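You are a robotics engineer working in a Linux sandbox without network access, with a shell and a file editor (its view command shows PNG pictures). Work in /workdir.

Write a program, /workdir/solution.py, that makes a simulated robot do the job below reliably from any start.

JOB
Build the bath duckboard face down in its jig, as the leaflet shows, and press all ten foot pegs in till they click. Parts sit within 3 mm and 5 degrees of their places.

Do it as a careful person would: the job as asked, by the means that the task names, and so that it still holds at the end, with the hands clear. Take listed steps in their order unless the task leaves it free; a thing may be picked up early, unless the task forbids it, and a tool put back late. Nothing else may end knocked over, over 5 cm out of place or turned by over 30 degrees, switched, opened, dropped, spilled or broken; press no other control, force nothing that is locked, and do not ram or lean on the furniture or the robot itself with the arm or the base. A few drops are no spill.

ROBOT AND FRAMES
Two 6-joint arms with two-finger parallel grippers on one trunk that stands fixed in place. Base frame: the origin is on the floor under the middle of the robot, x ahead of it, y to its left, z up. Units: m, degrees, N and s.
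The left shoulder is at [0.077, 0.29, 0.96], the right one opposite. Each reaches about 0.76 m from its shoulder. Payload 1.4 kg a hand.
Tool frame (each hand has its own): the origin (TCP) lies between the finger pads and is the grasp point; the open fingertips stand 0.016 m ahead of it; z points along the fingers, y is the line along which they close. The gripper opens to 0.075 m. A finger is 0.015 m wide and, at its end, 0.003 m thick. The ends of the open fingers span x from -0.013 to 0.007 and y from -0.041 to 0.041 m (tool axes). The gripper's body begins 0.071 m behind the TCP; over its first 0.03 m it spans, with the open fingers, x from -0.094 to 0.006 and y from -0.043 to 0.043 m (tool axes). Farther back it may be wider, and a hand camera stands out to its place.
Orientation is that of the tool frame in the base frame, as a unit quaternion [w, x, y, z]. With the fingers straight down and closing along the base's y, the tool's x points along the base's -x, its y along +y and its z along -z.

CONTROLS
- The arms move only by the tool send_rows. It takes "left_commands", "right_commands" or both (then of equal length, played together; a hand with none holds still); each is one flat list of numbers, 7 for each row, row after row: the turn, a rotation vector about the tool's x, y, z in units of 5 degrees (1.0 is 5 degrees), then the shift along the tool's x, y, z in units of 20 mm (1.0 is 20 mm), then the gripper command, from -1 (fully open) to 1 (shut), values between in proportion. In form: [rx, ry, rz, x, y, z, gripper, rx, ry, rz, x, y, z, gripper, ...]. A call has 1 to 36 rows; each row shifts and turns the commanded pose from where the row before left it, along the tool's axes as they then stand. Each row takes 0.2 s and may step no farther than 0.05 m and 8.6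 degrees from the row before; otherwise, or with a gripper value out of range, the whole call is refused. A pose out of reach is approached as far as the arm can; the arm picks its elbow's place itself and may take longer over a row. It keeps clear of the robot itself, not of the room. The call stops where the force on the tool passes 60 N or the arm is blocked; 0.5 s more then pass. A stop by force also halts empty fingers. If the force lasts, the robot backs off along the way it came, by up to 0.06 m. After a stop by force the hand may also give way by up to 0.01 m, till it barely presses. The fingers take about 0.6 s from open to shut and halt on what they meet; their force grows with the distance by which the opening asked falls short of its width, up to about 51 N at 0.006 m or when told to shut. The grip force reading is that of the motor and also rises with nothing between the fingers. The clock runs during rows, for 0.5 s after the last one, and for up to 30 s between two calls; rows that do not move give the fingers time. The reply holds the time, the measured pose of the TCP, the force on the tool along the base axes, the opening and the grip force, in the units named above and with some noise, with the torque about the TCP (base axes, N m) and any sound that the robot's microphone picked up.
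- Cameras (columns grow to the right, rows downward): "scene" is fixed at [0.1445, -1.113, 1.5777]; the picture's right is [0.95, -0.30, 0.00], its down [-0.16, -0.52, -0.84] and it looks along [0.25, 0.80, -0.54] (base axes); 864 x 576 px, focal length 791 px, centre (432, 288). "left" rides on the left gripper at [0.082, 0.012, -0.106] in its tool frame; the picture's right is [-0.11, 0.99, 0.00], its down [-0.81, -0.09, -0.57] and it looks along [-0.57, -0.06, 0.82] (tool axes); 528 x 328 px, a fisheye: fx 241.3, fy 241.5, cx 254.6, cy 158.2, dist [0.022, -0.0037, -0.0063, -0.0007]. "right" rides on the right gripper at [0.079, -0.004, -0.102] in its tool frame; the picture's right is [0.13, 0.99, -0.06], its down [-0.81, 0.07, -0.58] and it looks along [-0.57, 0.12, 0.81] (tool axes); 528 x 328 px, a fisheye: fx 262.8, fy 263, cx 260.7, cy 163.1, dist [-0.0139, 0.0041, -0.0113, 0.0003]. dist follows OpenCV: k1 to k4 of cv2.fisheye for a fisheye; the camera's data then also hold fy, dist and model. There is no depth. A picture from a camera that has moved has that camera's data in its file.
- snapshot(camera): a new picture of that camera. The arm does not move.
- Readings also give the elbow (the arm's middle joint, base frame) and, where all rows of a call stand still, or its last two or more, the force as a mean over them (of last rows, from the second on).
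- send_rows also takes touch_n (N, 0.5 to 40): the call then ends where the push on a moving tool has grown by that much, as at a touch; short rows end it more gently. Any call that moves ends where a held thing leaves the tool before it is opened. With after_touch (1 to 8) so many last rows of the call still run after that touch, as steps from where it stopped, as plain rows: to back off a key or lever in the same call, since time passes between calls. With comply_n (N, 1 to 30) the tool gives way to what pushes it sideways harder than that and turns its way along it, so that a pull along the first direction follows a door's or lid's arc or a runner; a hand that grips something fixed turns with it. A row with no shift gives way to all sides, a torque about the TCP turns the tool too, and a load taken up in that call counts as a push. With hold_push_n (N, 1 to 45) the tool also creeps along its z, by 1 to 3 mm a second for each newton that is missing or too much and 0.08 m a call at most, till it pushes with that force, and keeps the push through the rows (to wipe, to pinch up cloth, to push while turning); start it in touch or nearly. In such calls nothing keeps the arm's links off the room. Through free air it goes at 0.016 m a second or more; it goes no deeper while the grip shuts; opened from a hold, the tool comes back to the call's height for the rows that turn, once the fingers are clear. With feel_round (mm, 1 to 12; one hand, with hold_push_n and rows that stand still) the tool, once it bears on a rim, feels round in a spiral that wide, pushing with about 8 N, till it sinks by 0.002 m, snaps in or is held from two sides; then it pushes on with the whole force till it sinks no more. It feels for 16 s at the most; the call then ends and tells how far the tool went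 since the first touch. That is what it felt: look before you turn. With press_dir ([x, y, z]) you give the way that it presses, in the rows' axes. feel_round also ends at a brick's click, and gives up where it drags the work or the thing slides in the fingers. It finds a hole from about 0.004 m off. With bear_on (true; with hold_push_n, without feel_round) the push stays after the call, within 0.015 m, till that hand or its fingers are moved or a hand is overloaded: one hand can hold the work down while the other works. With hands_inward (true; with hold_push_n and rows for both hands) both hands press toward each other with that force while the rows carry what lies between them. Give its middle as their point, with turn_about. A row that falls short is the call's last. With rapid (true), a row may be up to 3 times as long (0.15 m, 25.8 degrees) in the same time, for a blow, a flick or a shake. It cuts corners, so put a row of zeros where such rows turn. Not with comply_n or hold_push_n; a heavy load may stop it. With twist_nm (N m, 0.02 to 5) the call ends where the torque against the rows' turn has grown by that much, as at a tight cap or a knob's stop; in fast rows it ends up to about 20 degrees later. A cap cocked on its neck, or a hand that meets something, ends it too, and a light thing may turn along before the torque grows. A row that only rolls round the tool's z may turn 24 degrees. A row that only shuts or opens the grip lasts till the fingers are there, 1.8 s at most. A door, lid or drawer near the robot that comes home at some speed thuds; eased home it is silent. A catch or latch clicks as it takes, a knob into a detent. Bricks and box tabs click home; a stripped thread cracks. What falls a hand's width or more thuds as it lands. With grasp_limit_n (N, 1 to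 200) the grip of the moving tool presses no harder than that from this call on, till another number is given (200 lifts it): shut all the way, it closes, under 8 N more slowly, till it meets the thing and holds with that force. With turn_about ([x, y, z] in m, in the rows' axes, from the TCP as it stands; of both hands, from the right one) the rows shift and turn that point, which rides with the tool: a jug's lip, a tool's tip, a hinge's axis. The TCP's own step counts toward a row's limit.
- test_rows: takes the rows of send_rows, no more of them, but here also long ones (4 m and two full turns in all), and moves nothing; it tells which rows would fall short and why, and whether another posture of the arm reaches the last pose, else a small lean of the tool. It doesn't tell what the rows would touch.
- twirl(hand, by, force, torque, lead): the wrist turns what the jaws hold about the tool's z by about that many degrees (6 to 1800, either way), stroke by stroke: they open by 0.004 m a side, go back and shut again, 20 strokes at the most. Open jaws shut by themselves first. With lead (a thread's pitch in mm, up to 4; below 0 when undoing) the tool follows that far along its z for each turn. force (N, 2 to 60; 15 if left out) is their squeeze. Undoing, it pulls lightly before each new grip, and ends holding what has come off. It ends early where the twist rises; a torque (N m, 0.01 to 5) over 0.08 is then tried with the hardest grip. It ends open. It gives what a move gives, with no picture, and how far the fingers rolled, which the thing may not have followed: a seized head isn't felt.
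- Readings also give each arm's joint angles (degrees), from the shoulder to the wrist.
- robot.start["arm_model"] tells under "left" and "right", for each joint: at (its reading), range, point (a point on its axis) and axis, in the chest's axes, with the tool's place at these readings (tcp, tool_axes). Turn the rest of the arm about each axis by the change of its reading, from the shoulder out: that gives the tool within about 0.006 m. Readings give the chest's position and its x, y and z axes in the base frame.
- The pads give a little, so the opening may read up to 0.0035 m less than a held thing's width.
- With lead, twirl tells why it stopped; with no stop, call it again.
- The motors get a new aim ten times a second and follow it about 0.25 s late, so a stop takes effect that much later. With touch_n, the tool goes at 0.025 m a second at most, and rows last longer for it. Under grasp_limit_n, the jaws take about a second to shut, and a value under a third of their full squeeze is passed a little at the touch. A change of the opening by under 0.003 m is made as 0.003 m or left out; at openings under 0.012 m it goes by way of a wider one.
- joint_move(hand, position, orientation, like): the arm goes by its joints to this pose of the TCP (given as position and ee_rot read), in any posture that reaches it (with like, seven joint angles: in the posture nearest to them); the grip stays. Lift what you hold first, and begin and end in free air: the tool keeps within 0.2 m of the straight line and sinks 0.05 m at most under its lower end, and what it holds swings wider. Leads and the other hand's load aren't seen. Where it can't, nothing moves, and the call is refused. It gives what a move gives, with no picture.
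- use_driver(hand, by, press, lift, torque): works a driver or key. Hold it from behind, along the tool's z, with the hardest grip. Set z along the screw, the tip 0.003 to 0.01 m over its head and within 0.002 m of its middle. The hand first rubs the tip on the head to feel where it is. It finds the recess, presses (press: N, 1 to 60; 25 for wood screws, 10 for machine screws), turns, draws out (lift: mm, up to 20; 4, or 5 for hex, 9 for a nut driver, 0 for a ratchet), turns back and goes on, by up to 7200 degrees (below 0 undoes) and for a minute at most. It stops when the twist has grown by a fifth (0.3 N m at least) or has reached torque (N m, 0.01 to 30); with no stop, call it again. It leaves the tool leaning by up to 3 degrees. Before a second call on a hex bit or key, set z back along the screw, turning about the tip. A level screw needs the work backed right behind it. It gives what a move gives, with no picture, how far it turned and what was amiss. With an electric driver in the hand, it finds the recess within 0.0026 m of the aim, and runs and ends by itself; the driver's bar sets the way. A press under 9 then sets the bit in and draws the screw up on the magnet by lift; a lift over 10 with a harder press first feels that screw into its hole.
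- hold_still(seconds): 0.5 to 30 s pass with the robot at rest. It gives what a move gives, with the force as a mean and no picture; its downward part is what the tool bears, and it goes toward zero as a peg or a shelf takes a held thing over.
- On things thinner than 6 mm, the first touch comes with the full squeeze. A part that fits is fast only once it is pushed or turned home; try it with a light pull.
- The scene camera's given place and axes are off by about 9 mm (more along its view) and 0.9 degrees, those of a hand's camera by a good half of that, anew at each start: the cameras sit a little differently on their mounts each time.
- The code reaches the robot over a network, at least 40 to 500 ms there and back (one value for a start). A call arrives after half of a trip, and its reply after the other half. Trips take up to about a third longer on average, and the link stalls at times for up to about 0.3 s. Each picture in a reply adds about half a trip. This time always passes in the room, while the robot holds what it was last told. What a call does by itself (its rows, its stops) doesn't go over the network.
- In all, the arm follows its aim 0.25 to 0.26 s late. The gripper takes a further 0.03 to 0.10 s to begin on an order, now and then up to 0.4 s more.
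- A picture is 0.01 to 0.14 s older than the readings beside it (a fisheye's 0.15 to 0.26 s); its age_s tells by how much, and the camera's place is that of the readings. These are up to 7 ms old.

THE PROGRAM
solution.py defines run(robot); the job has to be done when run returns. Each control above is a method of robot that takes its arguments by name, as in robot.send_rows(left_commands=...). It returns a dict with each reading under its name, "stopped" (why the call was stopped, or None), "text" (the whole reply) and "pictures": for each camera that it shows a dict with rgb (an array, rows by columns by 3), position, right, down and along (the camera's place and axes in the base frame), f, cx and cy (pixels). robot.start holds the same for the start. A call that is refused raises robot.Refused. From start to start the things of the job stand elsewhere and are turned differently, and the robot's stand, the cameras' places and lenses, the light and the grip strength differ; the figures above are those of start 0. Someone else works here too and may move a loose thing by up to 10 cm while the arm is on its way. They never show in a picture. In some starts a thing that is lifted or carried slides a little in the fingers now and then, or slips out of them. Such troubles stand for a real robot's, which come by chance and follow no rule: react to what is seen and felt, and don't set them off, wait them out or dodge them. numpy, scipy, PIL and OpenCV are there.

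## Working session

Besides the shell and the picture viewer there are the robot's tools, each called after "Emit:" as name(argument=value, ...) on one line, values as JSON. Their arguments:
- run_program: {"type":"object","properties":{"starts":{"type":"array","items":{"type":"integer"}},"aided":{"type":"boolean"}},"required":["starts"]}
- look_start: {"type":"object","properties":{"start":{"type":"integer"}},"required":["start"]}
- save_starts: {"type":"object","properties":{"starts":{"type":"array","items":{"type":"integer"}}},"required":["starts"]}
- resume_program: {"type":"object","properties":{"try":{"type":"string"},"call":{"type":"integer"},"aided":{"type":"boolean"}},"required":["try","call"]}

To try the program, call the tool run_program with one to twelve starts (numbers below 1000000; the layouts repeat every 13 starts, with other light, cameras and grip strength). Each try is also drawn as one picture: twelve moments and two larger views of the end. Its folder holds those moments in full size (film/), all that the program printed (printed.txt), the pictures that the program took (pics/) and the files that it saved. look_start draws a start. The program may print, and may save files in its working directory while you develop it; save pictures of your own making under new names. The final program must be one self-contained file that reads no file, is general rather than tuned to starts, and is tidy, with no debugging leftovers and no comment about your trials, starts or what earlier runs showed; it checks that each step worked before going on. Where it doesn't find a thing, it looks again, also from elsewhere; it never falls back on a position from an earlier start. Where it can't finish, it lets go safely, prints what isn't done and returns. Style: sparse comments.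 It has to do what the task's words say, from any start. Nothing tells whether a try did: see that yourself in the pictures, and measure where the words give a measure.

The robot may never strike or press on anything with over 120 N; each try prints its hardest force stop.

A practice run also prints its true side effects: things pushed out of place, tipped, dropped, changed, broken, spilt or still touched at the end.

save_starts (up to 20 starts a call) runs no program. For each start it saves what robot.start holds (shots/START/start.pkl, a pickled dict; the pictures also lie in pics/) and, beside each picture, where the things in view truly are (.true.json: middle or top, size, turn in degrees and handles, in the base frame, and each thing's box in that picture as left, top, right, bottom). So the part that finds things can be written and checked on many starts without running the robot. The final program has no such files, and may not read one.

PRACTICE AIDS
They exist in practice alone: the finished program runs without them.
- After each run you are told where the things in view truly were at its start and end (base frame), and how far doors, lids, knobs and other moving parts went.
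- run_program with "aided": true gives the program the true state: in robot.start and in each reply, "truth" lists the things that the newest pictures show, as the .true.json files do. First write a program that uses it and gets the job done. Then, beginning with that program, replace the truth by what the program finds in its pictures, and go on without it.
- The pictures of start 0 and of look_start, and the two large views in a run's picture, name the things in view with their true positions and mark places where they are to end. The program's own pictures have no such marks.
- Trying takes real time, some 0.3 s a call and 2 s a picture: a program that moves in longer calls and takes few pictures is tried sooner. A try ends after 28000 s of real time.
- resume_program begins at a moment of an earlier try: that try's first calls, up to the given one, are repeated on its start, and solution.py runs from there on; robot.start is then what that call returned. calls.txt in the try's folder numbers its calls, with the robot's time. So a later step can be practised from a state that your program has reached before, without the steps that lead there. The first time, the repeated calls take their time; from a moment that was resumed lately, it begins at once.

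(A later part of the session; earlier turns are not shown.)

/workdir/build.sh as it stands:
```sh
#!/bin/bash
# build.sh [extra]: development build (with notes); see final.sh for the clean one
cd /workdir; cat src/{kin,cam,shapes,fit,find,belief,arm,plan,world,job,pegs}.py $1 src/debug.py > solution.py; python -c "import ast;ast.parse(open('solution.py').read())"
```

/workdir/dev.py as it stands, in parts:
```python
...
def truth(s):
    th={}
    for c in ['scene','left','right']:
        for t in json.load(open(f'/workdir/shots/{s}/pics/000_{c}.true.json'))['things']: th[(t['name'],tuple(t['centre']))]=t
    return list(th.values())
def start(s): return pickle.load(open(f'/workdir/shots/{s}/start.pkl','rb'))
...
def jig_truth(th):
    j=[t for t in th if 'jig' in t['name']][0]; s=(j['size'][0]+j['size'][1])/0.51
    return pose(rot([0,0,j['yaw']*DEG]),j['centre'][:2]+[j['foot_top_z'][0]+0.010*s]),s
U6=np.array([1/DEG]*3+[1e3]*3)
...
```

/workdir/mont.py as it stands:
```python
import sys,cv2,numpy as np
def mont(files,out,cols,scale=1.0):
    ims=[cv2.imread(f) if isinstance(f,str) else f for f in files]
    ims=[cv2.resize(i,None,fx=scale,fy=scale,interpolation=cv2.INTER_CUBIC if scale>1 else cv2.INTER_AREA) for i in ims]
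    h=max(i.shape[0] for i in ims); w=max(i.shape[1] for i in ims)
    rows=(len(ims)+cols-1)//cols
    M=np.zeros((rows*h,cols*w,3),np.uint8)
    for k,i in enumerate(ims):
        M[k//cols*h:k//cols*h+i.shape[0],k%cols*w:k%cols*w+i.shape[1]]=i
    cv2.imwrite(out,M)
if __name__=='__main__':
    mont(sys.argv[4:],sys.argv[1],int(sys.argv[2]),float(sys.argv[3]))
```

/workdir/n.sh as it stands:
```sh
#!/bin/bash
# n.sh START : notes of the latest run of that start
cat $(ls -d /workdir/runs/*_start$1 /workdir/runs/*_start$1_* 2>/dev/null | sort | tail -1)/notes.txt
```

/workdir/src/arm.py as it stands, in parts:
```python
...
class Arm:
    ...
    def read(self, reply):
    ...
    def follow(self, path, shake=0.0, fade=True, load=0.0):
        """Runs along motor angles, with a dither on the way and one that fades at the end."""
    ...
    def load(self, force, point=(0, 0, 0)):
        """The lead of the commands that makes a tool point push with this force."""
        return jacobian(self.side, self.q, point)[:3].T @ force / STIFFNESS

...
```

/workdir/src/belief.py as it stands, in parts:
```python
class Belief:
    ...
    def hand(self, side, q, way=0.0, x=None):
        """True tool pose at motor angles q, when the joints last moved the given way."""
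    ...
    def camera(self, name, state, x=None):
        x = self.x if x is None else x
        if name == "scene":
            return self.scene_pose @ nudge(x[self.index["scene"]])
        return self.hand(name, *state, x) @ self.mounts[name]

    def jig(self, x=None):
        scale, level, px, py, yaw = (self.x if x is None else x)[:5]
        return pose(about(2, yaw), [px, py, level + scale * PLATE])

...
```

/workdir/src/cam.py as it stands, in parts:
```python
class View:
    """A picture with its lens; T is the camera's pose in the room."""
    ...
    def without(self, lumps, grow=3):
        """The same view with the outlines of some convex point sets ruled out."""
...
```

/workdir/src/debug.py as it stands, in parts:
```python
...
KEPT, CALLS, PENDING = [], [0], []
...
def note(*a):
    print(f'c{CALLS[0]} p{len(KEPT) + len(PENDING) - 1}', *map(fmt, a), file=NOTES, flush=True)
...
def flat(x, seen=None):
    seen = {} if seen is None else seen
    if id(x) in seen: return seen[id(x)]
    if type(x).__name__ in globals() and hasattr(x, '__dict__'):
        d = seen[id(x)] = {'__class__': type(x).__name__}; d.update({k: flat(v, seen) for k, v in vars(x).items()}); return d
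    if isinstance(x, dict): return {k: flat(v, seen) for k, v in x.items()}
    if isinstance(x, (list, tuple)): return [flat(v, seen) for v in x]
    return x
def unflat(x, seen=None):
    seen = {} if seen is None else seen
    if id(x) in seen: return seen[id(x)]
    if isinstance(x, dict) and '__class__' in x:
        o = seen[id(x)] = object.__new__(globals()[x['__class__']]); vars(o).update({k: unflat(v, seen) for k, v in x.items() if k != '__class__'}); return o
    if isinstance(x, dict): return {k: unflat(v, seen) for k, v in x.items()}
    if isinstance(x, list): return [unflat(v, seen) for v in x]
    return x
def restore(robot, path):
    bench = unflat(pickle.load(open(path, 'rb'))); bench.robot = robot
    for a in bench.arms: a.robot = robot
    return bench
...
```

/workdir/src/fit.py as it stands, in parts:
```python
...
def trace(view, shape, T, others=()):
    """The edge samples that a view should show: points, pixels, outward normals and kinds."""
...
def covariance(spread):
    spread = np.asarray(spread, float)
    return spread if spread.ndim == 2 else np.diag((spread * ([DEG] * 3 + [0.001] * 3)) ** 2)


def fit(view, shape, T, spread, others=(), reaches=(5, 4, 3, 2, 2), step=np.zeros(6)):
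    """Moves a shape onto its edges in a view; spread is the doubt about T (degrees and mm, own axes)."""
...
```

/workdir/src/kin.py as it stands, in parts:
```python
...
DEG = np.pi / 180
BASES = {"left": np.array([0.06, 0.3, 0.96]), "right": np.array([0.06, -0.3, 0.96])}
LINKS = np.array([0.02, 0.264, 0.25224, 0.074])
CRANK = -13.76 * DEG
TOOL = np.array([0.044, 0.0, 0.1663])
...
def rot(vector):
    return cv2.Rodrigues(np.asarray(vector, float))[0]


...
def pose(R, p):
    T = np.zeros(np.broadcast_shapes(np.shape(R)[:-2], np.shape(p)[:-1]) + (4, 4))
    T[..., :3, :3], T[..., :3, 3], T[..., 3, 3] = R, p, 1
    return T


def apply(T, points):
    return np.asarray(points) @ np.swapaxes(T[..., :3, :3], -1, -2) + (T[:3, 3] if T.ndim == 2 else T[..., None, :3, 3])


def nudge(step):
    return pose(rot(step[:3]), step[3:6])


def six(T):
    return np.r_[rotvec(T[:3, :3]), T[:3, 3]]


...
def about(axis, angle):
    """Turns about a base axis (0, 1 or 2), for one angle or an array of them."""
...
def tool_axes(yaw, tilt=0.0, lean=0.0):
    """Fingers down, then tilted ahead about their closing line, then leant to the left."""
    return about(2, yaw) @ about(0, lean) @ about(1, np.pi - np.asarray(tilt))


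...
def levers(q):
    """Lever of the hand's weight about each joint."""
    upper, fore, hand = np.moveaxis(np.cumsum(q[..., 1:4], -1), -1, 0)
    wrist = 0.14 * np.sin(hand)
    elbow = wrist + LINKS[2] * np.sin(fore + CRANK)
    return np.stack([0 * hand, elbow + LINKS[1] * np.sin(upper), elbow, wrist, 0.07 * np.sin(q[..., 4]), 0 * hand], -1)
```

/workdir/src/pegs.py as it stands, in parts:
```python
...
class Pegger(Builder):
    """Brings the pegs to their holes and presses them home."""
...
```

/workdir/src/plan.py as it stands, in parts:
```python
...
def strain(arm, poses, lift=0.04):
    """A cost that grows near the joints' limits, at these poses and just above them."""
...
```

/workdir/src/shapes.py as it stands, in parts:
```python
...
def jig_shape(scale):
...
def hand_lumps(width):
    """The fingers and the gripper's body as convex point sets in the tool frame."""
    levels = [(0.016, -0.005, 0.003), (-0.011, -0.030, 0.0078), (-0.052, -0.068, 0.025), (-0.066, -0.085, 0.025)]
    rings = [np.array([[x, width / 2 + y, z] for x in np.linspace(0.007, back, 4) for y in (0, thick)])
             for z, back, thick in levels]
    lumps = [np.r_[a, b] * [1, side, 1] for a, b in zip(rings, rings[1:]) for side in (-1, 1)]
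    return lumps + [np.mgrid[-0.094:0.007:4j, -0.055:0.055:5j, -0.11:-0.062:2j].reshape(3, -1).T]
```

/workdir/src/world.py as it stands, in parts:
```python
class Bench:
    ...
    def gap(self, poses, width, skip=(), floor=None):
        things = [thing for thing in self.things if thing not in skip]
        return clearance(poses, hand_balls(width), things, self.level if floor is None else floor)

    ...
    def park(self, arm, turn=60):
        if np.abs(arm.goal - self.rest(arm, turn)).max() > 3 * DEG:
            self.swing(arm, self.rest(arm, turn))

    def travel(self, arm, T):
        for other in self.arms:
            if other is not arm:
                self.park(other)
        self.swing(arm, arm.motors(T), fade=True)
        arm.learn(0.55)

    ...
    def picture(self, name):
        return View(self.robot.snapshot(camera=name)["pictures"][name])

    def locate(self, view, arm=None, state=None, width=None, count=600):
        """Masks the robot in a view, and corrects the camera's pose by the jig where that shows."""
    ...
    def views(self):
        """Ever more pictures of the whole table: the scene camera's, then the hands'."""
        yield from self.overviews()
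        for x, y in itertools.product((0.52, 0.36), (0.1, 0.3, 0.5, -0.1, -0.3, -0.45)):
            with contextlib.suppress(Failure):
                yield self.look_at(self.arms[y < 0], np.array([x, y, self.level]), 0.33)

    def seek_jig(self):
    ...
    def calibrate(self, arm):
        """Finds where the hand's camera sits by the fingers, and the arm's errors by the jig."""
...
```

View /workdir/v/a.png

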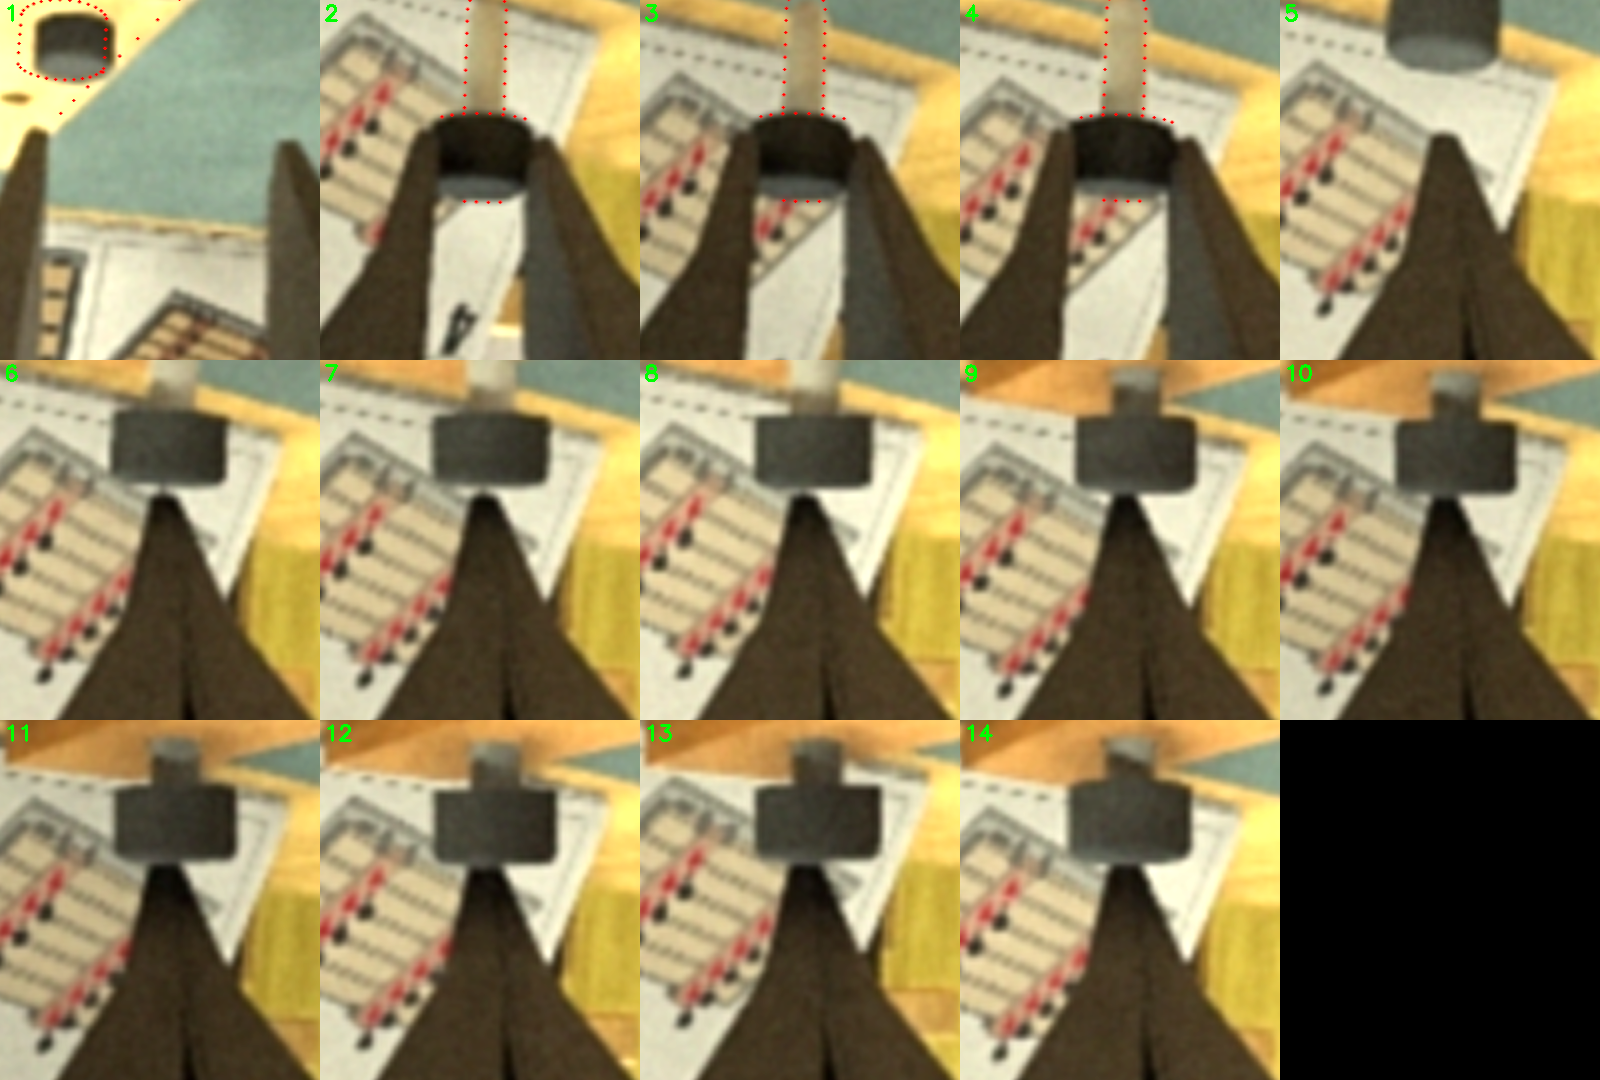

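```bash
cd /workdir && ./n.sh 6 | head -28 | cut -d' ' -f2- | cut -c1-150; grep -n "right\|STOP" runs/014_start6/notes.txt | cut -c1-140 | head -20; python - <<'E'
from dev import *
class R: pass
j=restore(R,'/workdir/runs/014_start6/batten.pkl'); B=j.belief
for k,i in B.index.items(): 
    u=U6 if k[1] in('base','tool') or k=='scene' else 1/DEG if isinstance(k,tuple) else 1000
    print(k,np.round(B.x[i]*u,2),np.round(np.sqrt(np.diag(B.P)[i])*u,2))
E
```

```text
p-1   jig right 0.00 0 [0.00 0.00 0.00 0.00 0.00 0.00] 0.00
p0   refit block 0.63 33 [-0.01 -0.00 0.36 -3.4 -3.8 0.09]
p0 found peg L [641.9 -154.5 745.7] [0.15 0.99 0.02] 1.00 60
p0 found peg L [625.4 -205.9 745.6] [0.84 0.54 0.04] 1.00 58
p0 found peg L [530.1 -327.3 745.7] [0.88 -0.46 0.09] 0.97 58
p0 found peg U [465.3 -165.6 770.8] [-0.00 0.02 -1.00] 1.00 36
p0 found peg U [467.4 -208.7 770.8] [0.00 0.00 -1.00] 1.00 36
p0 found peg U [426.9 -254.2 770.8] [-0.01 -0.01 -1.00] 1.00 36
p0 found peg U [423.0 -167.6 770.7] [-0.02 0.01 -1.00] 1.00 36
p0 found peg U [424.9 -210.8 770.7] [-0.02 -0.01 -1.00] 1.00 36
p0 found peg U [469.3 -252.4 770.9] [0.01 -0.01 -1.00] 1.00 27
p0   jig right 0.64 91 [-0.23 -0.63 -0.17 5.1 3.4 -6.1] 9.56
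p1   refit peg 0.56 20 [0.26 6.7 0.00 1.2 2.0 1.1]
p1 at grasp [0.03 0.10 -0.09 1.3 -0.06 -0.21] dz -0.67
p1 closed 13.70
p1 hold [2.4 0.00 14.5] 46.68
p1 put 0.00 tilt 46.68 lean 0.00 q [33.7 61.5 62.0 7.9 2.6 4.7]
p1   jig right 0.88 21 [0.08 0.19 -0.06 -0.31 0.40 0.64] 0.39
p2   refit peg 0.83 30 [0.15 -1.7 0.00 0.59 0.12 -1.5]
p2   refit batten 1.00 39 [-0.00 0.05 0.07 -0.42 -0.06 0.25]
p2 hold [3.0 0.14 16.0] 44.95
p2 put 0.00 tilt 44.95 lean 0.00 q [33.7 62.7 58.2 12.3 2.5 4.6]
p2   jig right 0.80 20 [-0.01 -0.18 -0.05 1.1 0.44 -0.63] 0.49
p3   refit peg 0.69 25 [-0.12 0.43 0.00 0.04 -0.13 -0.06]
p3   refit batten 0.98 49 [-0.01 0.02 -0.02 -0.21 1.3 -0.28]
p3 hold [3.0 0.00 16.1] 45.39
p3 try [0.00 0.00] [0.00 0.00] [3.6 -1.1 -0.41]
p3 try [0.00 0.00] [2.5 -0.76] [0.89 2.0 -0.08]
7:c25 p5 mount right [-0.05 0.15 -0.05 4.9 3.0 -1.5] [0.91 0.91 0.91 0.86]
8:c25 p5   jig right 0.99 235 [0.37 5.5 -4.7 -5.5 -2.9 3.7] 6.23
9:c25 p6   jig right 0.98 211 [0.16 0.77 0.33 -2.2 -3.0 -2.5] 7.40
10:c25 p7   jig right 0.99 217 [-0.27 0.09 0.00 0.64 -0.36 -0.14] 1.89
11:c25 p8   jig right 0.99 218 [-0.20 -0.21 -0.05 0.89 -0.63 0.11] 20.97
163:c153 p54   jig right 0.00 0 [0.00 0.00 0.00 0.00 0.00 0.00] 0.00
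175:c156 p55   jig right 0.00 0 [0.00 0.00 0.00 0.00 0.00 0.00] 0.00
177:c158 p56   jig right 0.00 0 [0.00 0.00 0.00 0.00 0.00 0.00] 0.00
181:c162 p57   jig right 0.72 47 [-0.26 -0.10 0.01 1.8 -2.0 0.36] 3.00
184:c164 p58   jig right 0.75 44 [0.13 0.16 0.18 -0.75 0.65 -0.56] 3.60
188:c166 p59   jig right 0.71 41 [0.09 -0.08 0.02 0.82 0.51 -1.2] 4.17
193:c168 p60   jig right 0.68 40 [0.20 0.15 0.04 -0.39 0.52 0.20] 1.74
197:c170 p61   jig right 0.67 36 [0.00 0.03 0.04 -0.35 -0.07 -0.43] 0.75
201:c172 p62   jig right 0.54 31 [0.17 0.04 0.08 -0.01 0.63 0.02] 1.93
scale [935.19] [1.53]
level [742.09] [3.]
jig [  508.4    115.59 -1460.81] [3.01 3.7  7.32]
scene [ -0.55   0.87   0.16   2.53   3.26 -15.42] [0.21 0.21 0.39 4.19 4.32 3.55]
('left', 'base') [ 0.23 -0.78 -0.04  1.13 -2.73  1.34] [0.09 0.16 0.29 3.16 3.07 2.98]
('left', 'joints') [-0.26  0.05  0.36  1.37  1.68  0.47] [0.47 0.51 0.44 0.23 0.1  0.57]
('left', 'sag') [ 0.    1.01 -0.78  2.57  0.17  0.  ] [0.01 0.72 1.58 1.92 2.67 0.01]
('left', 'play') [ 0.11 -0.03  0.01  0.02 -0.02 -0.01] [0.08 0.05 0.06 0.07 0.08 0.09]
('left', 'tool') [ 0.07  0.11 -0.01 -0.95  0.09 -1.26] [0.05 0.06 0.56 0.3  0.46 0.81]
('left', 'drift') [-0.   -0.03 -0.01  0.05  0.   -0.04] [0.09 0.07 0.09 0.15 0.14 0.15]
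('right', 'base') [-0.44 -0.44  0.04  2.36  2.4  -2.64] [0.23 0.22 0.29 3.32 3.18 3.01]
('right', 'joints') [ 0.23  0.7  -0.53  3.02 -1.59 -4.78] [0.49 0.79 0.84 0.57 0.23 0.7 ]
('right', 'sag') [-0.   -0.55 -2.05 -0.2  -2.67 -0.  ] [0.01 1.32 2.56 3.98 3.86 0.01]
('right', 'play') [-0. -0. -0. -0. -0. -0.] [0.1 0.1 0.1 0.1 0.1 0.1]
('right', 'tool') [ 0.13 -0.27 -0.27 -0.39 -0.23 -0.74] [0.18 0.14 0.57 0.68 0.75 1.39]
('right', 'drift') [ 0.  0. -0.  0. -0. -0.] [0.12 0.08 0.1  0.2  0.2  0.2 ]
```

```bash
cd /workdir
cat > src/x13.py <<'E'
def run(robot):
    job = Pegger(robot); job.seek_jig()
    for arm in job.arms: job.calibrate(arm)
    rng = np.random.default_rng(1); data = []
    B0 = flat(copy.deepcopy(job.belief))
    for arm in job.arms:
        probe = View(robot.start['pictures'][arm.side]); n = 0
        while n < 26:
            p = np.array([rng.uniform(.26, .68), rng.uniform(-.1, .45) * (1 if arm.side == 'left' else -1) + .08, job.level + rng.uniform(.07, .16)])
            out = np.arctan2(*(p - BASES[arm.side])[1::-1]); tilt = [-35, 55, 10, 40, -15, 25][n % 6] * DEG
            T = pose(tool_axes(out + rng.uniform(-2, 2) * (1 if n % 4 < 2 or tilt < 0 else .3), tilt, rng.normal() * .12), p)
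            if strain(arm, T) > 1.5 or job.gap(T, .04, floor=job.level + .035) < .015: continue
            probe.T = T @ job.belief.mounts[arm.side]
            if len(trace(probe.without([apply(T, l) for l in hand_lumps(.03)]), job.jig.shape, job.jig.T)[0]) < 90: continue
            arm.opening = [.03, .02, .045][n % 3]
            job.travel(arm, T); v = job.picture(arm.side); n += 1
            v.rgb = np.uint8(v.rgb + .5); raw = copy.copy(v); raw.usable = None; v.rgb = np.float32(v.rgb)
            v = job.locate(v, arm, count=2000)
            data.append((arm.side, arm.q, arm.width, flat(raw), inv(v.T) @ job.jig.T, job.scale, v.on_jig, arm.goal, arm.bias.copy()))
    pickle.dump((B0, flat(job.belief), data), open('cal.pkl', 'wb'))
    KEPT.clear(); PENDING.clear()
    arm = job.arms[1]; job.park(arm, 20)
    for k in range(2):
        arm.follow([arm.goal]); note('settled', (arm.q - arm.goal) / DEG)
        T = arm.aim; arm.aim = arm.aim @ nudge([.05, 0, .05, .02, 0, .01])
        arm.follow([arm.goal]); note('off', (arm.q - arm.goal) / DEG)
        r = robot.joint_move(hand='right', position=T[:3, 3].tolist(), orientation=np.roll(Rotation.from_matrix(T[:3, :3]).as_quat(), 1).tolist())
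        t0 = arm.reply['clock']; arm.read(r); arm.aim = T; note('moved', (arm.q - arm.goal) / DEG, r['clock'] - t0, r['text'][-200:])
    arm.follow([arm.goal]); note('settled', (arm.q - arm.goal) / DEG)
E
./build.sh src/x13.py
```

```text
(no output)
```

Emit:
run_program(starts=[6,0,9,1,3])

```text
start 6: the program ran to its end; ended at 533 s after 161 calls; force stops 0; side effects: none; picture: runs/022_start6/film.png
truly, at the start (base frame, m): duckboard jig middle [0.512, 0.114, 0.753], turned -84.0 degrees; cypress slat middle [0.495, 0.279, 0.745], turned -180.0 degrees; cypress slat middle [0.517, 0.338, 0.745], turned 178.0 degrees; cypress slat middle [0.489, 0.402, 0.745], turned -180.0 degrees; cypress slat middle [0.498, 0.449, 0.745], turned 180.0 degrees; cypress slat middle [0.491, 0.502, 0.745], turned -178.0 degrees; notched batten middle [0.518, -0.056, 0.747], turned 92.0 degrees; notched batten middle [0.529, -0.097, 0.747], turned -85.0 degrees; foot peg middle [0.431, -0.163, 0.757], turned 97.0 degrees; foot peg middle [0.433, -0.207, 0.757], turned -81.0 degrees; foot peg middle [0.435, -0.251, 0.757], turned -88.0 degrees; foot peg middle [0.474, -0.162, 0.757], turned -51.0 degrees; foot peg middle [0.476, -0.205, 0.757], turned 176.0 degrees; foot peg middle [0.478, -0.249, 0.757], turned -88.0 degrees; foot peg middle [0.652, -0.142, 0.746], turned 171.0 degrees; foot peg middle [0.548, -0.33, 0.739], turned -29.0 degrees
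truly, at the end (base frame, m): duckboard jig middle [0.512, 0.114, 0.753], turned -84.0 degrees; cypress slat middle [0.495, 0.279, 0.745], turned -180.0 degrees; cypress slat middle [0.517, 0.338, 0.745], turned 178.0 degrees; cypress slat middle [0.489, 0.402, 0.745], turned -180.0 degrees; cypress slat middle [0.498, 0.449, 0.745], turned 180.0 degrees; cypress slat middle [0.491, 0.502, 0.745], turned -178.0 degrees; notched batten middle [0.518, -0.056, 0.747], turned 92.0 degrees; notched batten middle [0.529, -0.097, 0.747], turned -85.0 degrees; foot peg middle [0.431, -0.163, 0.757], turned 97.0 degrees; foot peg middle [0.433, -0.207, 0.757], turned -81.0 degrees; foot peg middle [0.435, -0.251, 0.757], turned -88.0 degrees; foot peg middle [0.474, -0.162, 0.757], turned -51.0 degrees; foot peg middle [0.476, -0.205, 0.757], turned 176.0 degrees; foot peg middle [0.478, -0.249, 0.757], turned -88.0 degrees; foot peg middle [0.652, -0.142, 0.746], turned 171.0 degrees; foot peg middle [0.548, -0.33, 0.739], turned -29.0 degrees

start 0: the program ran to its end; ended at 557 s after 162 calls; force stops 0; side effects: none; picture: runs/022_start0/film.png
truly, at the start (base frame, m): duckboard jig middle [0.567, 0.061, 0.767], turned -85.0 degrees; cypress slat middle [0.37, 0.131, 0.751], turned -92.0 degrees; cypress slat middle [0.555, 0.273, 0.759], turned 180.0 degrees; cypress slat middle [0.533, 0.326, 0.759], turned 177.0 degrees; cypress slat middle [0.528, 0.405, 0.759], turned -180.0 degrees; cypress slat middle [0.534, 0.454, 0.759], turned -178.0 degrees; notched batten middle [0.54, -0.126, 0.761], turned 86.0 degrees; notched batten middle [0.46, -0.178, 0.761], turned -88.0 degrees; foot peg middle [0.464, -0.247, 0.772], turned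 -90.0 degrees; foot peg middle [0.466, -0.292, 0.772], turned 45.0 degrees; foot peg middle [0.467, -0.338, 0.772], turned -88.0 degrees; foot peg middle [0.509, -0.245, 0.772], turned 10.0 degrees; foot peg middle [0.51, -0.291, 0.772], turned -132.0 degrees; foot peg middle [0.512, -0.336, 0.772], turned 178.0 degrees; foot peg middle [0.664, -0.231, 0.76], turned 121.0 degrees; foot peg middle [0.629, -0.313, 0.76], turned -98.0 degrees
truly, at the end (base frame, m): duckboard jig middle [0.567, 0.061, 0.767], turned -85.0 degrees; cypress slat middle [0.37, 0.131, 0.751], turned -92.0 degrees; cypress slat middle [0.555, 0.273, 0.759], turned 180.0 degrees; cypress slat middle [0.533, 0.326, 0.759], turned 177.0 degrees; cypress slat middle [0.528, 0.405, 0.759], turned -180.0 degrees; cypress slat middle [0.534, 0.454, 0.759], turned -178.0 degrees; notched batten middle [0.54, -0.126, 0.761], turned 86.0 degrees; notched batten middle [0.46, -0.178, 0.761], turned -88.0 degrees; foot peg middle [0.464, -0.247, 0.772], turned -90.0 degrees; foot peg middle [0.466, -0.292, 0.772], turned 45.0 degrees; foot peg middle [0.467, -0.338, 0.772], turned -88.0 degrees; foot peg middle [0.509, -0.245, 0.772], turned 10.0 degrees; foot peg middle [0.51, -0.291, 0.772], turned -132.0 degrees; foot peg middle [0.512, -0.336, 0.772], turned 178.0 degrees; foot peg middle [0.664, -0.231, 0.76], turned 121.0 degrees; foot peg middle [0.629, -0.313, 0.76], turned -98.0 degrees

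start 9: the program ran to its end; ended at 604 s after 164 calls; force stops 0; side effects: none; picture: runs/022_start9/film.png
truly, at the start (base frame, m): duckboard jig middle [0.559, 0.102, 0.754], turned -163.0 degrees; cypress slat middle [0.536, 0.286, 0.745], turned -173.0 degrees; cypress slat middle [0.538, 0.338, 0.745], turned -176.0 degrees; cypress slat middle [0.536, 0.396, 0.745], turned -177.0 degrees; cypress slat middle [0.531, 0.449, 0.745], turned -174.0 degrees; cypress slat middle [0.519, 0.502, 0.745], turned -172.0 degrees; notched batten middle [0.584, -0.081, 0.747], turned 104.0 degrees; notched batten middle [0.588, -0.145, 0.747], turned 100.0 degrees; foot peg middle [0.516, -0.199, 0.758], turned 69.0 degrees; foot peg middle [0.522, -0.245, 0.758], turned -104.0 degrees; foot peg middle [0.511, -0.301, 0.758], turned -12.0 degrees; foot peg middle [0.56, -0.193, 0.758], turned 80.0 degrees; foot peg middle [0.567, -0.238, 0.758], turned -58.0 degrees; foot peg middle [0.574, -0.284, 0.758], turned -96.0 degrees; foot peg middle [0.706, -0.238, 0.747], turned -31.0 degrees; foot peg middle [0.635, -0.302, 0.747], turned 169.0 degrees
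truly, at the end (base frame, m): duckboard jig middle [0.559, 0.102, 0.754], turned -163.0 degrees; cypress slat middle [0.536, 0.286, 0.745], turned -173.0 degrees; cypress slat middle [0.538, 0.338, 0.745], turned -176.0 degrees; cypress slat middle [0.536, 0.396, 0.745], turned -177.0 degrees; cypress slat middle [0.531, 0.449, 0.745], turned -174.0 degrees; cypress slat middle [0.519, 0.502, 0.745], turned -172.0 degrees; notched batten middle [0.584, -0.081, 0.747], turned 104.0 degrees; notched batten middle [0.588, -0.145, 0.747], turned 100.0 degrees; foot peg middle [0.516, -0.199, 0.758], turned 69.0 degrees; foot peg middle [0.522, -0.245, 0.758], turned -104.0 degrees; foot peg middle [0.511, -0.301, 0.758], turned -12.0 degrees; foot peg middle [0.56, -0.193, 0.758], turned 80.0 degrees; foot peg middle [0.567, -0.238, 0.758], turned -58.0 degrees; foot peg middle [0.574, -0.284, 0.758], turned -96.0 degrees; foot peg middle [0.706, -0.238, 0.747], turned -31.0 degrees; foot peg middle [0.635, -0.302, 0.747], turned 169.0 degrees

start 1: the program ran to its end; ended at 522 s after 159 calls; force stops 0; side effects: none; picture: runs/022_start1/film.png
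truly, at the start (base frame, m): duckboard jig middle [0.559, -0.022, 0.755], turned 5.0 degrees; cypress slat middle [0.572, 0.154, 0.747], turned 175.0 degrees; cypress slat middle [0.56, 0.217, 0.747], turned -178.0 degrees; cypress slat middle [0.57, 0.28, 0.747], turned 1.0 degrees; cypress slat middle [0.571, 0.349, 0.747], turned 177.0 degrees; cypress slat middle [0.574, 0.393, 0.747], turned 178.0 degrees; notched batten middle [0.549, -0.164, 0.749], turned 93.0 degrees; notched batten middle [0.556, -0.234, 0.749], turned 96.0 degrees; foot peg middle [0.458, -0.279, 0.76], turned 37.0 degrees; foot peg middle [0.457, -0.323, 0.76], turned -92.0 degrees; foot peg middle [0.455, -0.367, 0.76], turned -35.0 degrees; foot peg middle [0.502, -0.28, 0.76], turned 60.0 degrees; foot peg middle [0.5, -0.324, 0.76], turned -176.0 degrees; foot peg middle [0.499, -0.368, 0.76], turned 89.0 degrees; foot peg middle [0.628, -0.397, 0.749], turned -9.0 degrees; foot peg middle [0.613, -0.321, 0.749], turned -91.0 degrees
truly, at the end (base frame, m): duckboard jig middle [0.559, -0.022, 0.755], turned 5.0 degrees; cypress slat middle [0.572, 0.154, 0.747], turned 175.0 degrees; cypress slat middle [0.56, 0.217, 0.747], turned -178.0 degrees; cypress slat middle [0.57, 0.28, 0.747], turned 1.0 degrees; cypress slat middle [0.571, 0.349, 0.747], turned 177.0 degrees; cypress slat middle [0.574, 0.393, 0.747], turned 178.0 degrees; notched batten middle [0.549, -0.164, 0.749], turned 93.0 degrees; notched batten middle [0.556, -0.234, 0.749], turned 96.0 degrees; foot peg middle [0.458, -0.279, 0.76], turned 37.0 degrees; foot peg middle [0.457, -0.323, 0.76], turned -92.0 degrees; foot peg middle [0.455, -0.367, 0.76], turned -35.0 degrees; foot peg middle [0.502,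 -0.28, 0.76], turned 60.0 degrees; foot peg middle [0.5, -0.324, 0.76], turned -176.0 degrees; foot peg middle [0.499, -0.368, 0.76], turned 89.0 degrees; foot peg middle [0.628, -0.397, 0.749], turned -9.0 degrees; foot peg middle [0.613, -0.321, 0.749], turned -91.0 degrees

start 3: the program ran to its end; ended at 556 s after 158 calls; force stops 0; side effects: none; picture: runs/022_start3/film.png
truly, at the start (base frame, m): duckboard jig middle [0.531, 0.046, 0.76], turned -89.0 degrees; cypress slat middle [0.541, 0.241, 0.752], turned 178.0 degrees; cypress slat middle [0.541, 0.295, 0.752], turned 175.0 degrees; cypress slat middle [0.554, 0.354, 0.752], turned 175.0 degrees; cypress slat middle [0.543, 0.417, 0.752], turned -7.0 degrees; cypress slat middle [0.551, 0.47, 0.752], turned 172.0 degrees; notched batten middle [0.514, -0.129, 0.754], turned 93.0 degrees; notched batten middle [0.483, -0.18, 0.754], turned -89.0 degrees; foot peg middle [0.398, -0.23, 0.764], turned 77.0 degrees; foot peg middle [0.394, -0.277, 0.764], turned -137.0 degrees; foot peg middle [0.391, -0.323, 0.764], turned -61.0 degrees; foot peg middle [0.444, -0.234, 0.764], turned -13.0 degrees; foot peg middle [0.44, -0.28, 0.764], turned -65.0 degrees; foot peg middle [0.436, -0.327, 0.764], turned -20.0 degrees; foot peg middle [0.585, -0.232, 0.753], turned 87.0 degrees; foot peg middle [0.505, -0.367, 0.753], turned -154.0 degrees
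truly, at the end (base frame, m): duckboard jig middle [0.531, 0.046, 0.76], turned -89.0 degrees; cypress slat middle [0.541, 0.241, 0.752], turned 178.0 degrees; cypress slat middle [0.541, 0.295, 0.752], turned 175.0 degrees; cypress slat middle [0.554, 0.354, 0.752], turned 175.0 degrees; cypress slat middle [0.543, 0.417, 0.752], turned -7.0 degrees; cypress slat middle [0.551, 0.47, 0.752], turned 172.0 degrees; notched batten middle [0.514, -0.129, 0.754], turned 93.0 degrees; notched batten middle [0.483, -0.18, 0.754], turned -89.0 degrees; foot peg middle [0.398, -0.23, 0.764], turned 77.0 degrees; foot peg middle [0.394, -0.277, 0.764], turned -137.0 degrees; foot peg middle [0.391, -0.323, 0.764], turned -61.0 degrees; foot peg middle [0.444, -0.234, 0.764], turned -13.0 degrees; foot peg middle [0.44, -0.28, 0.764], turned -65.0 degrees; foot peg middle [0.436, -0.327, 0.764], turned -20.0 degrees; foot peg middle [0.585, -0.232, 0.753], turned 87.0 degrees; foot peg middle [0.505, -0.367, 0.753], turned -154.0 degrees
```

```bash
cd /workdir && ./n.sh 6 | cut -d' ' -f2- | cut -c1-150 | tail -50; for s in 0 9 1 3; do ./n.sh $s | grep "settled\|real"; done
```

```text
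p25   jig left 0.98 252 [-0.08 -0.04 0.08 -0.34 -0.86 -0.58] 0.78
p26   jig left 0.78 210 [0.10 -0.00 -0.16 0.64 0.02 0.32] 0.53
p27   jig left 0.98 222 [-0.18 0.09 -0.00 -0.72 -1.2 -0.13] 1.44
p28   jig left 0.74 112 [-0.01 0.16 0.06 -0.75 0.37 -1.1] 0.54
p29   jig left 0.92 162 [-0.02 -0.16 0.12 0.49 0.16 0.29] 0.89
p30   jig left 0.81 297 [-0.07 -0.05 -0.04 0.58 -0.28 0.11] 0.36
p31   jig left 0.93 288 [-0.06 0.04 -0.02 0.01 -0.54 -0.25] 0.24
p32   jig left 0.78 140 [-0.08 -0.21 -0.03 1.4 -0.51 -0.20] 1.27
p33   jig left 0.88 213 [-0.03 -0.07 -0.09 0.95 -0.55 0.11] 0.62
p34   jig left 0.82 238 [0.06 -0.01 -0.05 0.02 -0.68 -0.19] 0.81
p35   jig right 0.85 92 [-0.27 -0.22 0.00 0.58 -3.5 -4.4] 2.25
p36   jig right 0.81 149 [0.43 -0.10 -0.16 -0.27 3.1 0.74] 2.49
p37   jig right 0.78 169 [-0.05 -0.08 -0.02 0.63 -1.1 -0.17] 1.20
p38   jig right 0.86 162 [-0.10 -0.11 0.13 -0.81 -0.47 0.07] 0.99
p39   jig right 0.87 186 [-0.08 -0.05 0.04 -0.16 -0.75 -1.2] 0.19
p40   jig right 0.85 235 [0.10 0.19 0.01 -1.3 0.49 0.87] 0.90
p41   jig right 0.83 86 [-0.12 -0.08 -0.08 0.85 -0.35 -1.1] 0.69
p42   jig right 0.81 108 [0.00 -0.04 0.06 0.23 -0.28 -0.26] 0.16
p43   jig right 0.86 185 [-0.07 0.09 0.08 -0.62 -0.95 0.04] 0.45
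p44   jig right 0.88 162 [-0.14 0.03 0.01 -0.06 -0.57 -0.32] 0.33
p45   jig right 0.91 289 [-0.12 0.10 0.04 -0.47 -1.1 0.11] 0.81
p46   jig right 0.85 233 [0.04 -0.02 0.09 -0.56 -0.40 0.11] 0.28
p47   jig right 0.96 114 [-0.33 0.06 0.01 -0.36 -1.5 -1.2] 1.51
p48   jig right 0.77 206 [-0.16 0.22 0.03 -1.8 -0.79 -0.70] 3.25
p49   jig right 0.85 123 [-0.07 0.22 -0.09 -0.20 -0.09 0.17] 1.08
p50   jig right 0.87 309 [-0.18 0.22 0.13 -2.5 -0.96 -0.89] 2.73
p51   jig right 0.94 129 [-0.02 -0.04 0.03 0.30 -0.45 -0.33] 0.17
p52   jig right 0.93 126 [0.03 -0.02 -0.21 1.5 1.4 -0.30] 0.99
p53   jig right 0.97 198 [0.07 -0.09 0.03 0.40 0.41 0.32] 0.71
p54   jig right 0.71 153 [0.05 -0.19 0.07 -0.24 -0.63 -1.3] 1.82
p55   jig right 0.93 202 [0.10 0.06 -0.05 -0.02 0.66 0.82] 0.31
p56   jig right 0.79 176 [-0.14 -0.18 0.09 0.54 -1.4 -2.1] 1.60
p57   jig right 0.92 184 [0.12 -0.10 -0.11 1.1 1.4 -0.20] 0.86
p58   jig right 0.85 254 [0.11 0.05 -0.04 0.13 0.96 0.71] 0.36
p59   jig right 0.92 152 [-0.08 -0.05 -0.10 0.78 -0.07 -0.39] 0.65
p60   jig right 0.71 184 [0.18 -0.07 0.07 -0.06 0.47 -0.33] 1.24
p-1 settled [0.12 -0.81 0.24 0.37 -0.22 0.19]
p-1 off [-1.1 4.0 -7.3 3.3 2.9 -4.0]
p-1 moved [-0.40 0.92 -1.4 0.97 0.72 -0.68] 0.80 ight_joint angles: [-20.4, 0.9, 0.0, 93.6, 81.0, 89.3, -0.7]
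[0.0831, -0.3081, 1.224]
position: [0.0, 0.0001, 0.9599]
axes: [[1.0, 0.0, 0.0], [0.0, 1.0, 0.0], [0.0, 0.0, 1.0]]
p-1 settled [0.03 0.02 -0.51 0.10 0.01 -0.01]
p-1 off [-1.1 4.5 -7.9 3.4 3.1 -4.1]
p-1 moved [-0.25 0.81 -1.2 0.80 0.50 -0.23] 0.90 ght_joint angles: [-20.3, 0.8, 0.0, 93.8, 80.8, 89.5, -0.2]
[0.0819, -0.3081, 1.2241]
position: [0.0, 0.0001, 0.9599]
axes: [[1.0, 0.0, 0.0], [0.0, 1.0, 0.0], [0.0, 0.0, 1.0]]
p-1 settled [0.01 -0.00 -0.49 0.29 0.01 -0.08]
p-1 real 380.14 cpu 11.68
c156 p-1 settled [-0.47 -0.28 -0.19 -0.00 0.14 -0.29]
c159 p-1 settled [0.11 -0.04 -0.49 0.42 -0.17 0.02]
c162 p-1 settled [0.30 -0.02 -0.39 0.30 -0.25 0.32]
c162 p-1 real 397.82 cpu 11.54
c158 p-1 settled [0.19 -0.65 0.39 0.04 -0.02 0.28]
c161 p-1 settled [-0.31 -0.31 -0.31 0.60 -0.02 -0.12]
c164 p-1 settled [-0.22 -0.63 0.15 0.26 -0.04 -0.19]
c164 p-1 real 417.79 cpu 11.45
c153 p-1 settled [0.31 0.50 -0.38 0.02 -0.41 0.11]
c156 p-1 settled [0.34 -0.22 0.17 -0.06 -0.38 0.43]
c159 p-1 settled [0.36 -0.16 0.13 -0.02 -0.32 0.29]
c159 p-1 real 372.68 cpu 11.50
c152 p-1 settled [-0.36 0.20 -0.11 -0.10 0.12 -0.29]
c155 p-1 settled [0.08 0.27 0.10 -0.21 -0.03 -0.21]
c158 p-1 settled [0.08 0.12 0.11 -0.29 -0.19 -0.10]
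c158 p-1 real 390.41 cpu 11.41
```

```bash
cd /workdir
cat > t17.py <<'E'
from dev import *
O={}
for s in (6,0,9,1,3):
    B0,B,data=pickle.load(open(f'runs/022_start{s}/cal.pkl','rb')); B=unflat(B); D=[]; S=jig_shape(B.scale)
    for side,q,w,raw,rel,sc,ok,goal,bias in data:
        v=unflat(raw); v.rgb=np.float32(v.rgb); v.usable=View(start(s)['pictures'][side]).usable
        v.T=B.camera(side,(q,0)); v=v.without([apply(B.hand(side,q),l) for l in hand_lumps(w)])
        f=fit(v,S,B.jig(),[1,1,1,4,4,4]); 
        # information about measured relative pose
        P=inv(covariance([1,1,1,4,4,4])); z=np.linalg.solve(f.information+P*1e-4,(f.information+P)@f.step)
        D.append((side,q,inv(v.T)@B.jig()@nudge(z),f.information,f.support,goal,bias))
    O[s]=(flat(B),D); print(s,B.scale,jig_truth(truth(s))[1],np.round(np.percentile([d[4] for d in D],[0,10,50]),2), (B.jig()-jig_truth(truth(s))[0])[:3,3]*1000)
pickle.dump(O,open('cal2.pkl','wb'))
E
python t17.py; cat > t18.py <<'E'
from dev import *
from scipy.optimize import least_squares
O=pickle.load(open('cal2.pkl','rb'))
np.set_printoptions(precision=2,suppress=True,linewidth=200)
for s,(B,D) in O.items():
    B=unflat(B); s0=B.scale; n=len(B.x); sp=np.r_[B.spread,np.tile([.3*DEG]*3+[.002]*3,2)]
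    for side in BASES: sp[B.index[side,'drift']]=1e-7; sp[B.index[side,'play']]=1e-7
    x0=np.zeros(n+12); x0[:5]=B.x[:5]
    W=[np.linalg.cholesky(inv(inv(d[3]*4)+covariance([.03,.03,.03,.2,.2,.2]))).T for d in D]
    def err(x):
        E=[]
        for side,q,rel,*_ in D:
            m=x[n+6*(side=='right'):][:6]; seen=inv(B.camera(side,(q,0),x[:n]))@B.jig(x[:n]); seen[:3,3]*=s0/x[0]
            E.append(six(inv(rel)@seen))
        return np.array(E)
    r=least_squares(lambda u:np.r_[np.einsum('nij,nj->ni',W,err(x0+u*sp)).ravel(),u],np.zeros(n+12)); x=x0+r.x*sp
    print(s,'chi2/view',round((r.fun[:-n-12]**2).sum()/len(D),1),'rms',np.sqrt((err(x)**2).mean(0))*U6,'scale',round(x[0],4))
    for side in BASES: print('   ',*[f"{k} {x[B.index[side,k]]*(U6 if k in('base','tool') else 1/DEG)}" for k in('base','joints','sag','tool')])
E
python t18.py
```

```text
6 0.9372171544885884 0.9333333333333332 [0.69 0.77 0.86] [-4.1557 -1.9122  1.8244]
0 0.9754089767618502 0.9705882352941176 [0.68 0.77 0.87] [-3.417  -0.3572 -2.9365]
9 0.9889092617235403 0.9862745098039215 [0.62 0.71 0.83] [-2.1631 -5.3314  1.1745]
1 0.9428637735128684 0.9411764705882353 [0.61 0.72 0.83] [-0.2889  2.626  -0.359 ]
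3 0.9994356949764309 0.996078431372549 [0.49 0.62 0.8 ] [ 6.7692  4.0741 -4.4855]
6 chi2/view 20.6 rms [0.16 0.21 0.19 0.77 0.99 0.41] scale 0.9354
    base [-0.06 -1.27 -0.05 -0.52 -2.73 -0.4 ] joints [-0.55  0.94 -0.08  1.12  1.77  0.48] sag [ 0.    0.77  0.54  4.02 -5.91 -0.  ] tool [ 0.09  0.12  0.   -0.87  0.13 -0.98]
    base [ 0.   -1.3   0.02  0.53  2.74  0.44] joints [ 0.2   0.76 -0.03  1.71 -1.37 -4.57] sag [ 0.    0.94  1.59  1.99 -6.38 -0.  ] tool [ 0.13 -0.15 -0.18 -0.92 -0.05 -1.14]
0 chi2/view 27.8 rms [0.18 0.2  0.12 0.97 0.77 0.68] scale 0.9729
    base [ 0.01 -1.4   0.02  1.16  2.1   0.1 ] joints [ 0.17  1.44  0.06  1.27 -0.19 -2.82] sag [-0.    0.35  1.13  2.57 -4.29 -0.  ] tool [ 0.03 -0.16 -0.11 -0.73 -0.04 -2.06]
    base [ 0.17 -1.19  0.05 -1.16 -2.1  -0.25] joints [ 0.57  0.85  0.16  0.35 -1.21  2.53] sag [-0.    0.79  1.08  2.4  -6.04 -0.  ] tool [ 0.04 -0.03  0.1  -1.22  0.04 -1.01]
9 chi2/view 33.7 rms [0.19 0.19 0.1  0.73 1.12 0.72] scale 0.9871
    base [ 0.31 -0.62 -0.05 -1.61 -0.4   0.89] joints [-0.59 -0.5   0.47 -0.6   0.07 -0.63] sag [-0.    1.73  0.03  2.81 -3.3   0.  ] tool [ 0.07 -0.14 -0.01 -0.89 -0.14 -2.52]
    base [-0.29 -1.14 -0.04  1.61  0.4  -0.84] joints [-0.46  0.8  -0.63  2.43  0.21 -2.48] sag [-0.    0.91  1.59  1.85 -5.84 -0.  ] tool [ 0.1   0.06 -0.1  -0.76  0.01 -1.2 ]
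1 chi2/view 27.3 rms [0.27 0.27 0.14 0.86 1.91 1.1 ] scale 0.9418
    base [ 0.41 -0.51 -0.07 -2.37 -0.95  1.5 ] joints [-0.77 -0.24 -0.22 -0.96  0.97  1.04] sag [ 0.    1.38  0.88  2.8  -5.49  0.  ] tool [ 0.16 -0.14 -0.03 -0.85  0.6  -1.76]
    base [-0.17 -0.58 -0.07  2.38  0.96 -1.52] joints [-0.76 -0.34  0.36  0.94  1.42 -1.85] sag [ 0.    1.2   0.69  3.29 -6.76 -0.  ] tool [ 0.21 -0.15 -0.08 -1.25  0.03 -1.44]
3 chi2/view 38.4 rms [0.25 0.3  0.19 1.32 1.28 0.86] scale 0.9996
    base [ 0.29 -0.19 -0.06 -1.15 -1.39  1.27] joints [-0.68 -0.04 -0.26 -2.91  1.41  2.34] sag [ 0.    0.95  1.59 -0.22 -2.94 -0.  ] tool [ 0.1  -0.53  0.04 -0.9   0.41 -3.26]
    base [-0.11 -0.21 -0.    1.15  1.4  -1.37] joints [-0.05 -0.07 -0.41 -1.38 -0.04 -3.97] sag [-0.    0.81  0.68  2.58 -4.89 -0.  ] tool [ 0.08 -0.01 -0.18 -0.54  0.16 -1.28]
```

```bash
cd /workdir && cat > t19.py <<'E'
from dev import *
from scipy.optimize import least_squares
O=pickle.load(open('cal2.pkl','rb'))
np.set_printoptions(precision=2,suppress=True,linewidth=220)
def P(R=None,p=None): return pose(np.eye(3) if R is None else R,np.zeros(3) if p is None else p)
def fk(side,q,a):
    q=q+a['joints']+a['sag']*levers(q)+a['gain']*(q-np.array([0,.8,1.5,0,0,0]))
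    R0=about(2,q[:,0])@about(1,q[:,1]+q[:,2]+q[:,3])@about(0,-q[:,4])@about(2,q[:,5])
    q=q.copy(); q[:,5]+=a['sag5'][0]*R0[:,2,1]; q[:,4]+=a['sag5'][1]*np.sin(q[:,4])*(1+np.cos(q[:,1:4].sum(1)))
    L=LINKS+a['links']; t=a['twist']
    return (P(rot(a['trunk']),[0,0,.96])@P(rot(a['base'][:3]),BASES[side]-[0,0,.96]+a['base'][3:])@P(about(2,q[:,0]))@P(about(0,t[0]),[L[0],a['side'][0],0])@P(about(1,q[:,1]))@P(about(2,t[1]),[0,0,L[1]])@P(about(1,q[:,2]+CRANK))@P(about(2,t[2]),[0,0,L[2]])
      @P(about(1,q[:,3]-CRANK))@P(about(2,t[3]),[0,0,L[3]])@P(about(0,-q[:,4]))@P(about(1,t[4]))@P(about(2,q[:,5]))@P(None,TOOL)@nudge(a['tool']))
ALL={'base':[.3*DEG]*3+[.004]*3,'joints':np.array([1,1,1,3,2.5,3])*DEG,'sag':np.array([1e-3,2,3,4,6,1e-3])*DEG,'tool':[.6*DEG]*3+[.002]*3,'gain':[.01]*6,'links':[.002]*4,'twist':[.5*DEG]*5,'side':[.002],'sag5':[.3*DEG]*2}
def solve(s,keys,trunk,show):
    B,D=O[s]; B=unflat(B); s0=B.scale
    W=np.array([np.linalg.cholesky(inv(inv(d[3]*4)+covariance([.03,.03,.03,.2,.2,.2]))).T for d in D])
    sp=np.concatenate([B.spread[:5],[trunk*DEG]*3]+[ALL[k] for _ in BASES for k in keys]); x0=0*sp; x0[:5]=B.x[:5]
    Q={side:np.array([d[1] for d in D if d[0]==side]) for side in BASES}; REL=inv(np.array([d[2] for d in D]))
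    def un(x):
        i=8; A={}
        for side in BASES:
            a=A[side]={k:np.zeros(len(v)) for k,v in ALL.items()}; a['trunk']=x[5:8]
            for k in keys: a[k]=x[i:i+len(ALL[k])]; i+=len(ALL[k])
        return A
    def err(x):
        A=un(x); seen=inv(np.concatenate([fk(side,Q[side],A[side])@B.mounts[side] for side in BASES]))@B.jig(x); seen[:,:3,3]*=s0/x[0]; E=REL@seen
        return np.c_[Rotation.from_matrix(E[:,:3,:3]).as_rotvec(),E[:,:3,3]]
    r=least_squares(lambda u:np.r_[np.einsum('nij,nj->ni',W,err(x0+u*sp)).ravel(),u],0*sp,loss='soft_l1',f_scale=2); x=x0+r.x*sp
    if show:
        print(s,'trunk',x[5:8]/DEG,'scale',round(x[0],4))
        for a in un(x).values(): print('   ',*[f"{k} {a[k]*(U6 if k in('base','tool') else 1000 if k in('links','side') else 100 if k=='gain' else 1/DEG)}" for k in show])
    return round(2*r.cost/len(D),1)
if __name__=='__main__':
  b=['joints','sag','tool']
  for keys,trunk in [(b,1e-4),(b,2),(b+['base'],1e-4)]+[(b+[k],2) for k in('base','gain','links','twist','side','sag5')]+[(list(ALL),2)]:
    print(keys[3:],trunk,[float(solve(s,keys,trunk,0)) for s in O])
E
python t19.py
```

```text
[] 0.0001 [47.4, 52.0, 47.1, 33.0, 28.4]
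[] 2 [19.1, 22.0, 24.7, 21.3, 25.1]
['base'] 0.0001 [15.1, 19.1, 21.1, 18.7, 23.2]
['base'] 2 [14.7, 18.7, 20.9, 18.5, 23.2]
['gain'] 2 [15.3, 18.8, 23.7, 19.7, 23.5]
['links'] 2 [14.1, 19.0, 23.5, 20.7, 23.1]
['twist'] 2 [17.5, 20.4, 22.1, 19.4, 24.4]
['side'] 2 [17.5, 20.7, 24.6, 21.2, 25.0]
['sag5'] 2 [19.0, 21.8, 24.6, 21.2, 25.0]
['tool', 'gain', 'links', 'twist', 'side', 'sag5'] 2 [12.7, 15.9, 17.3, 14.8, 19.5]
```

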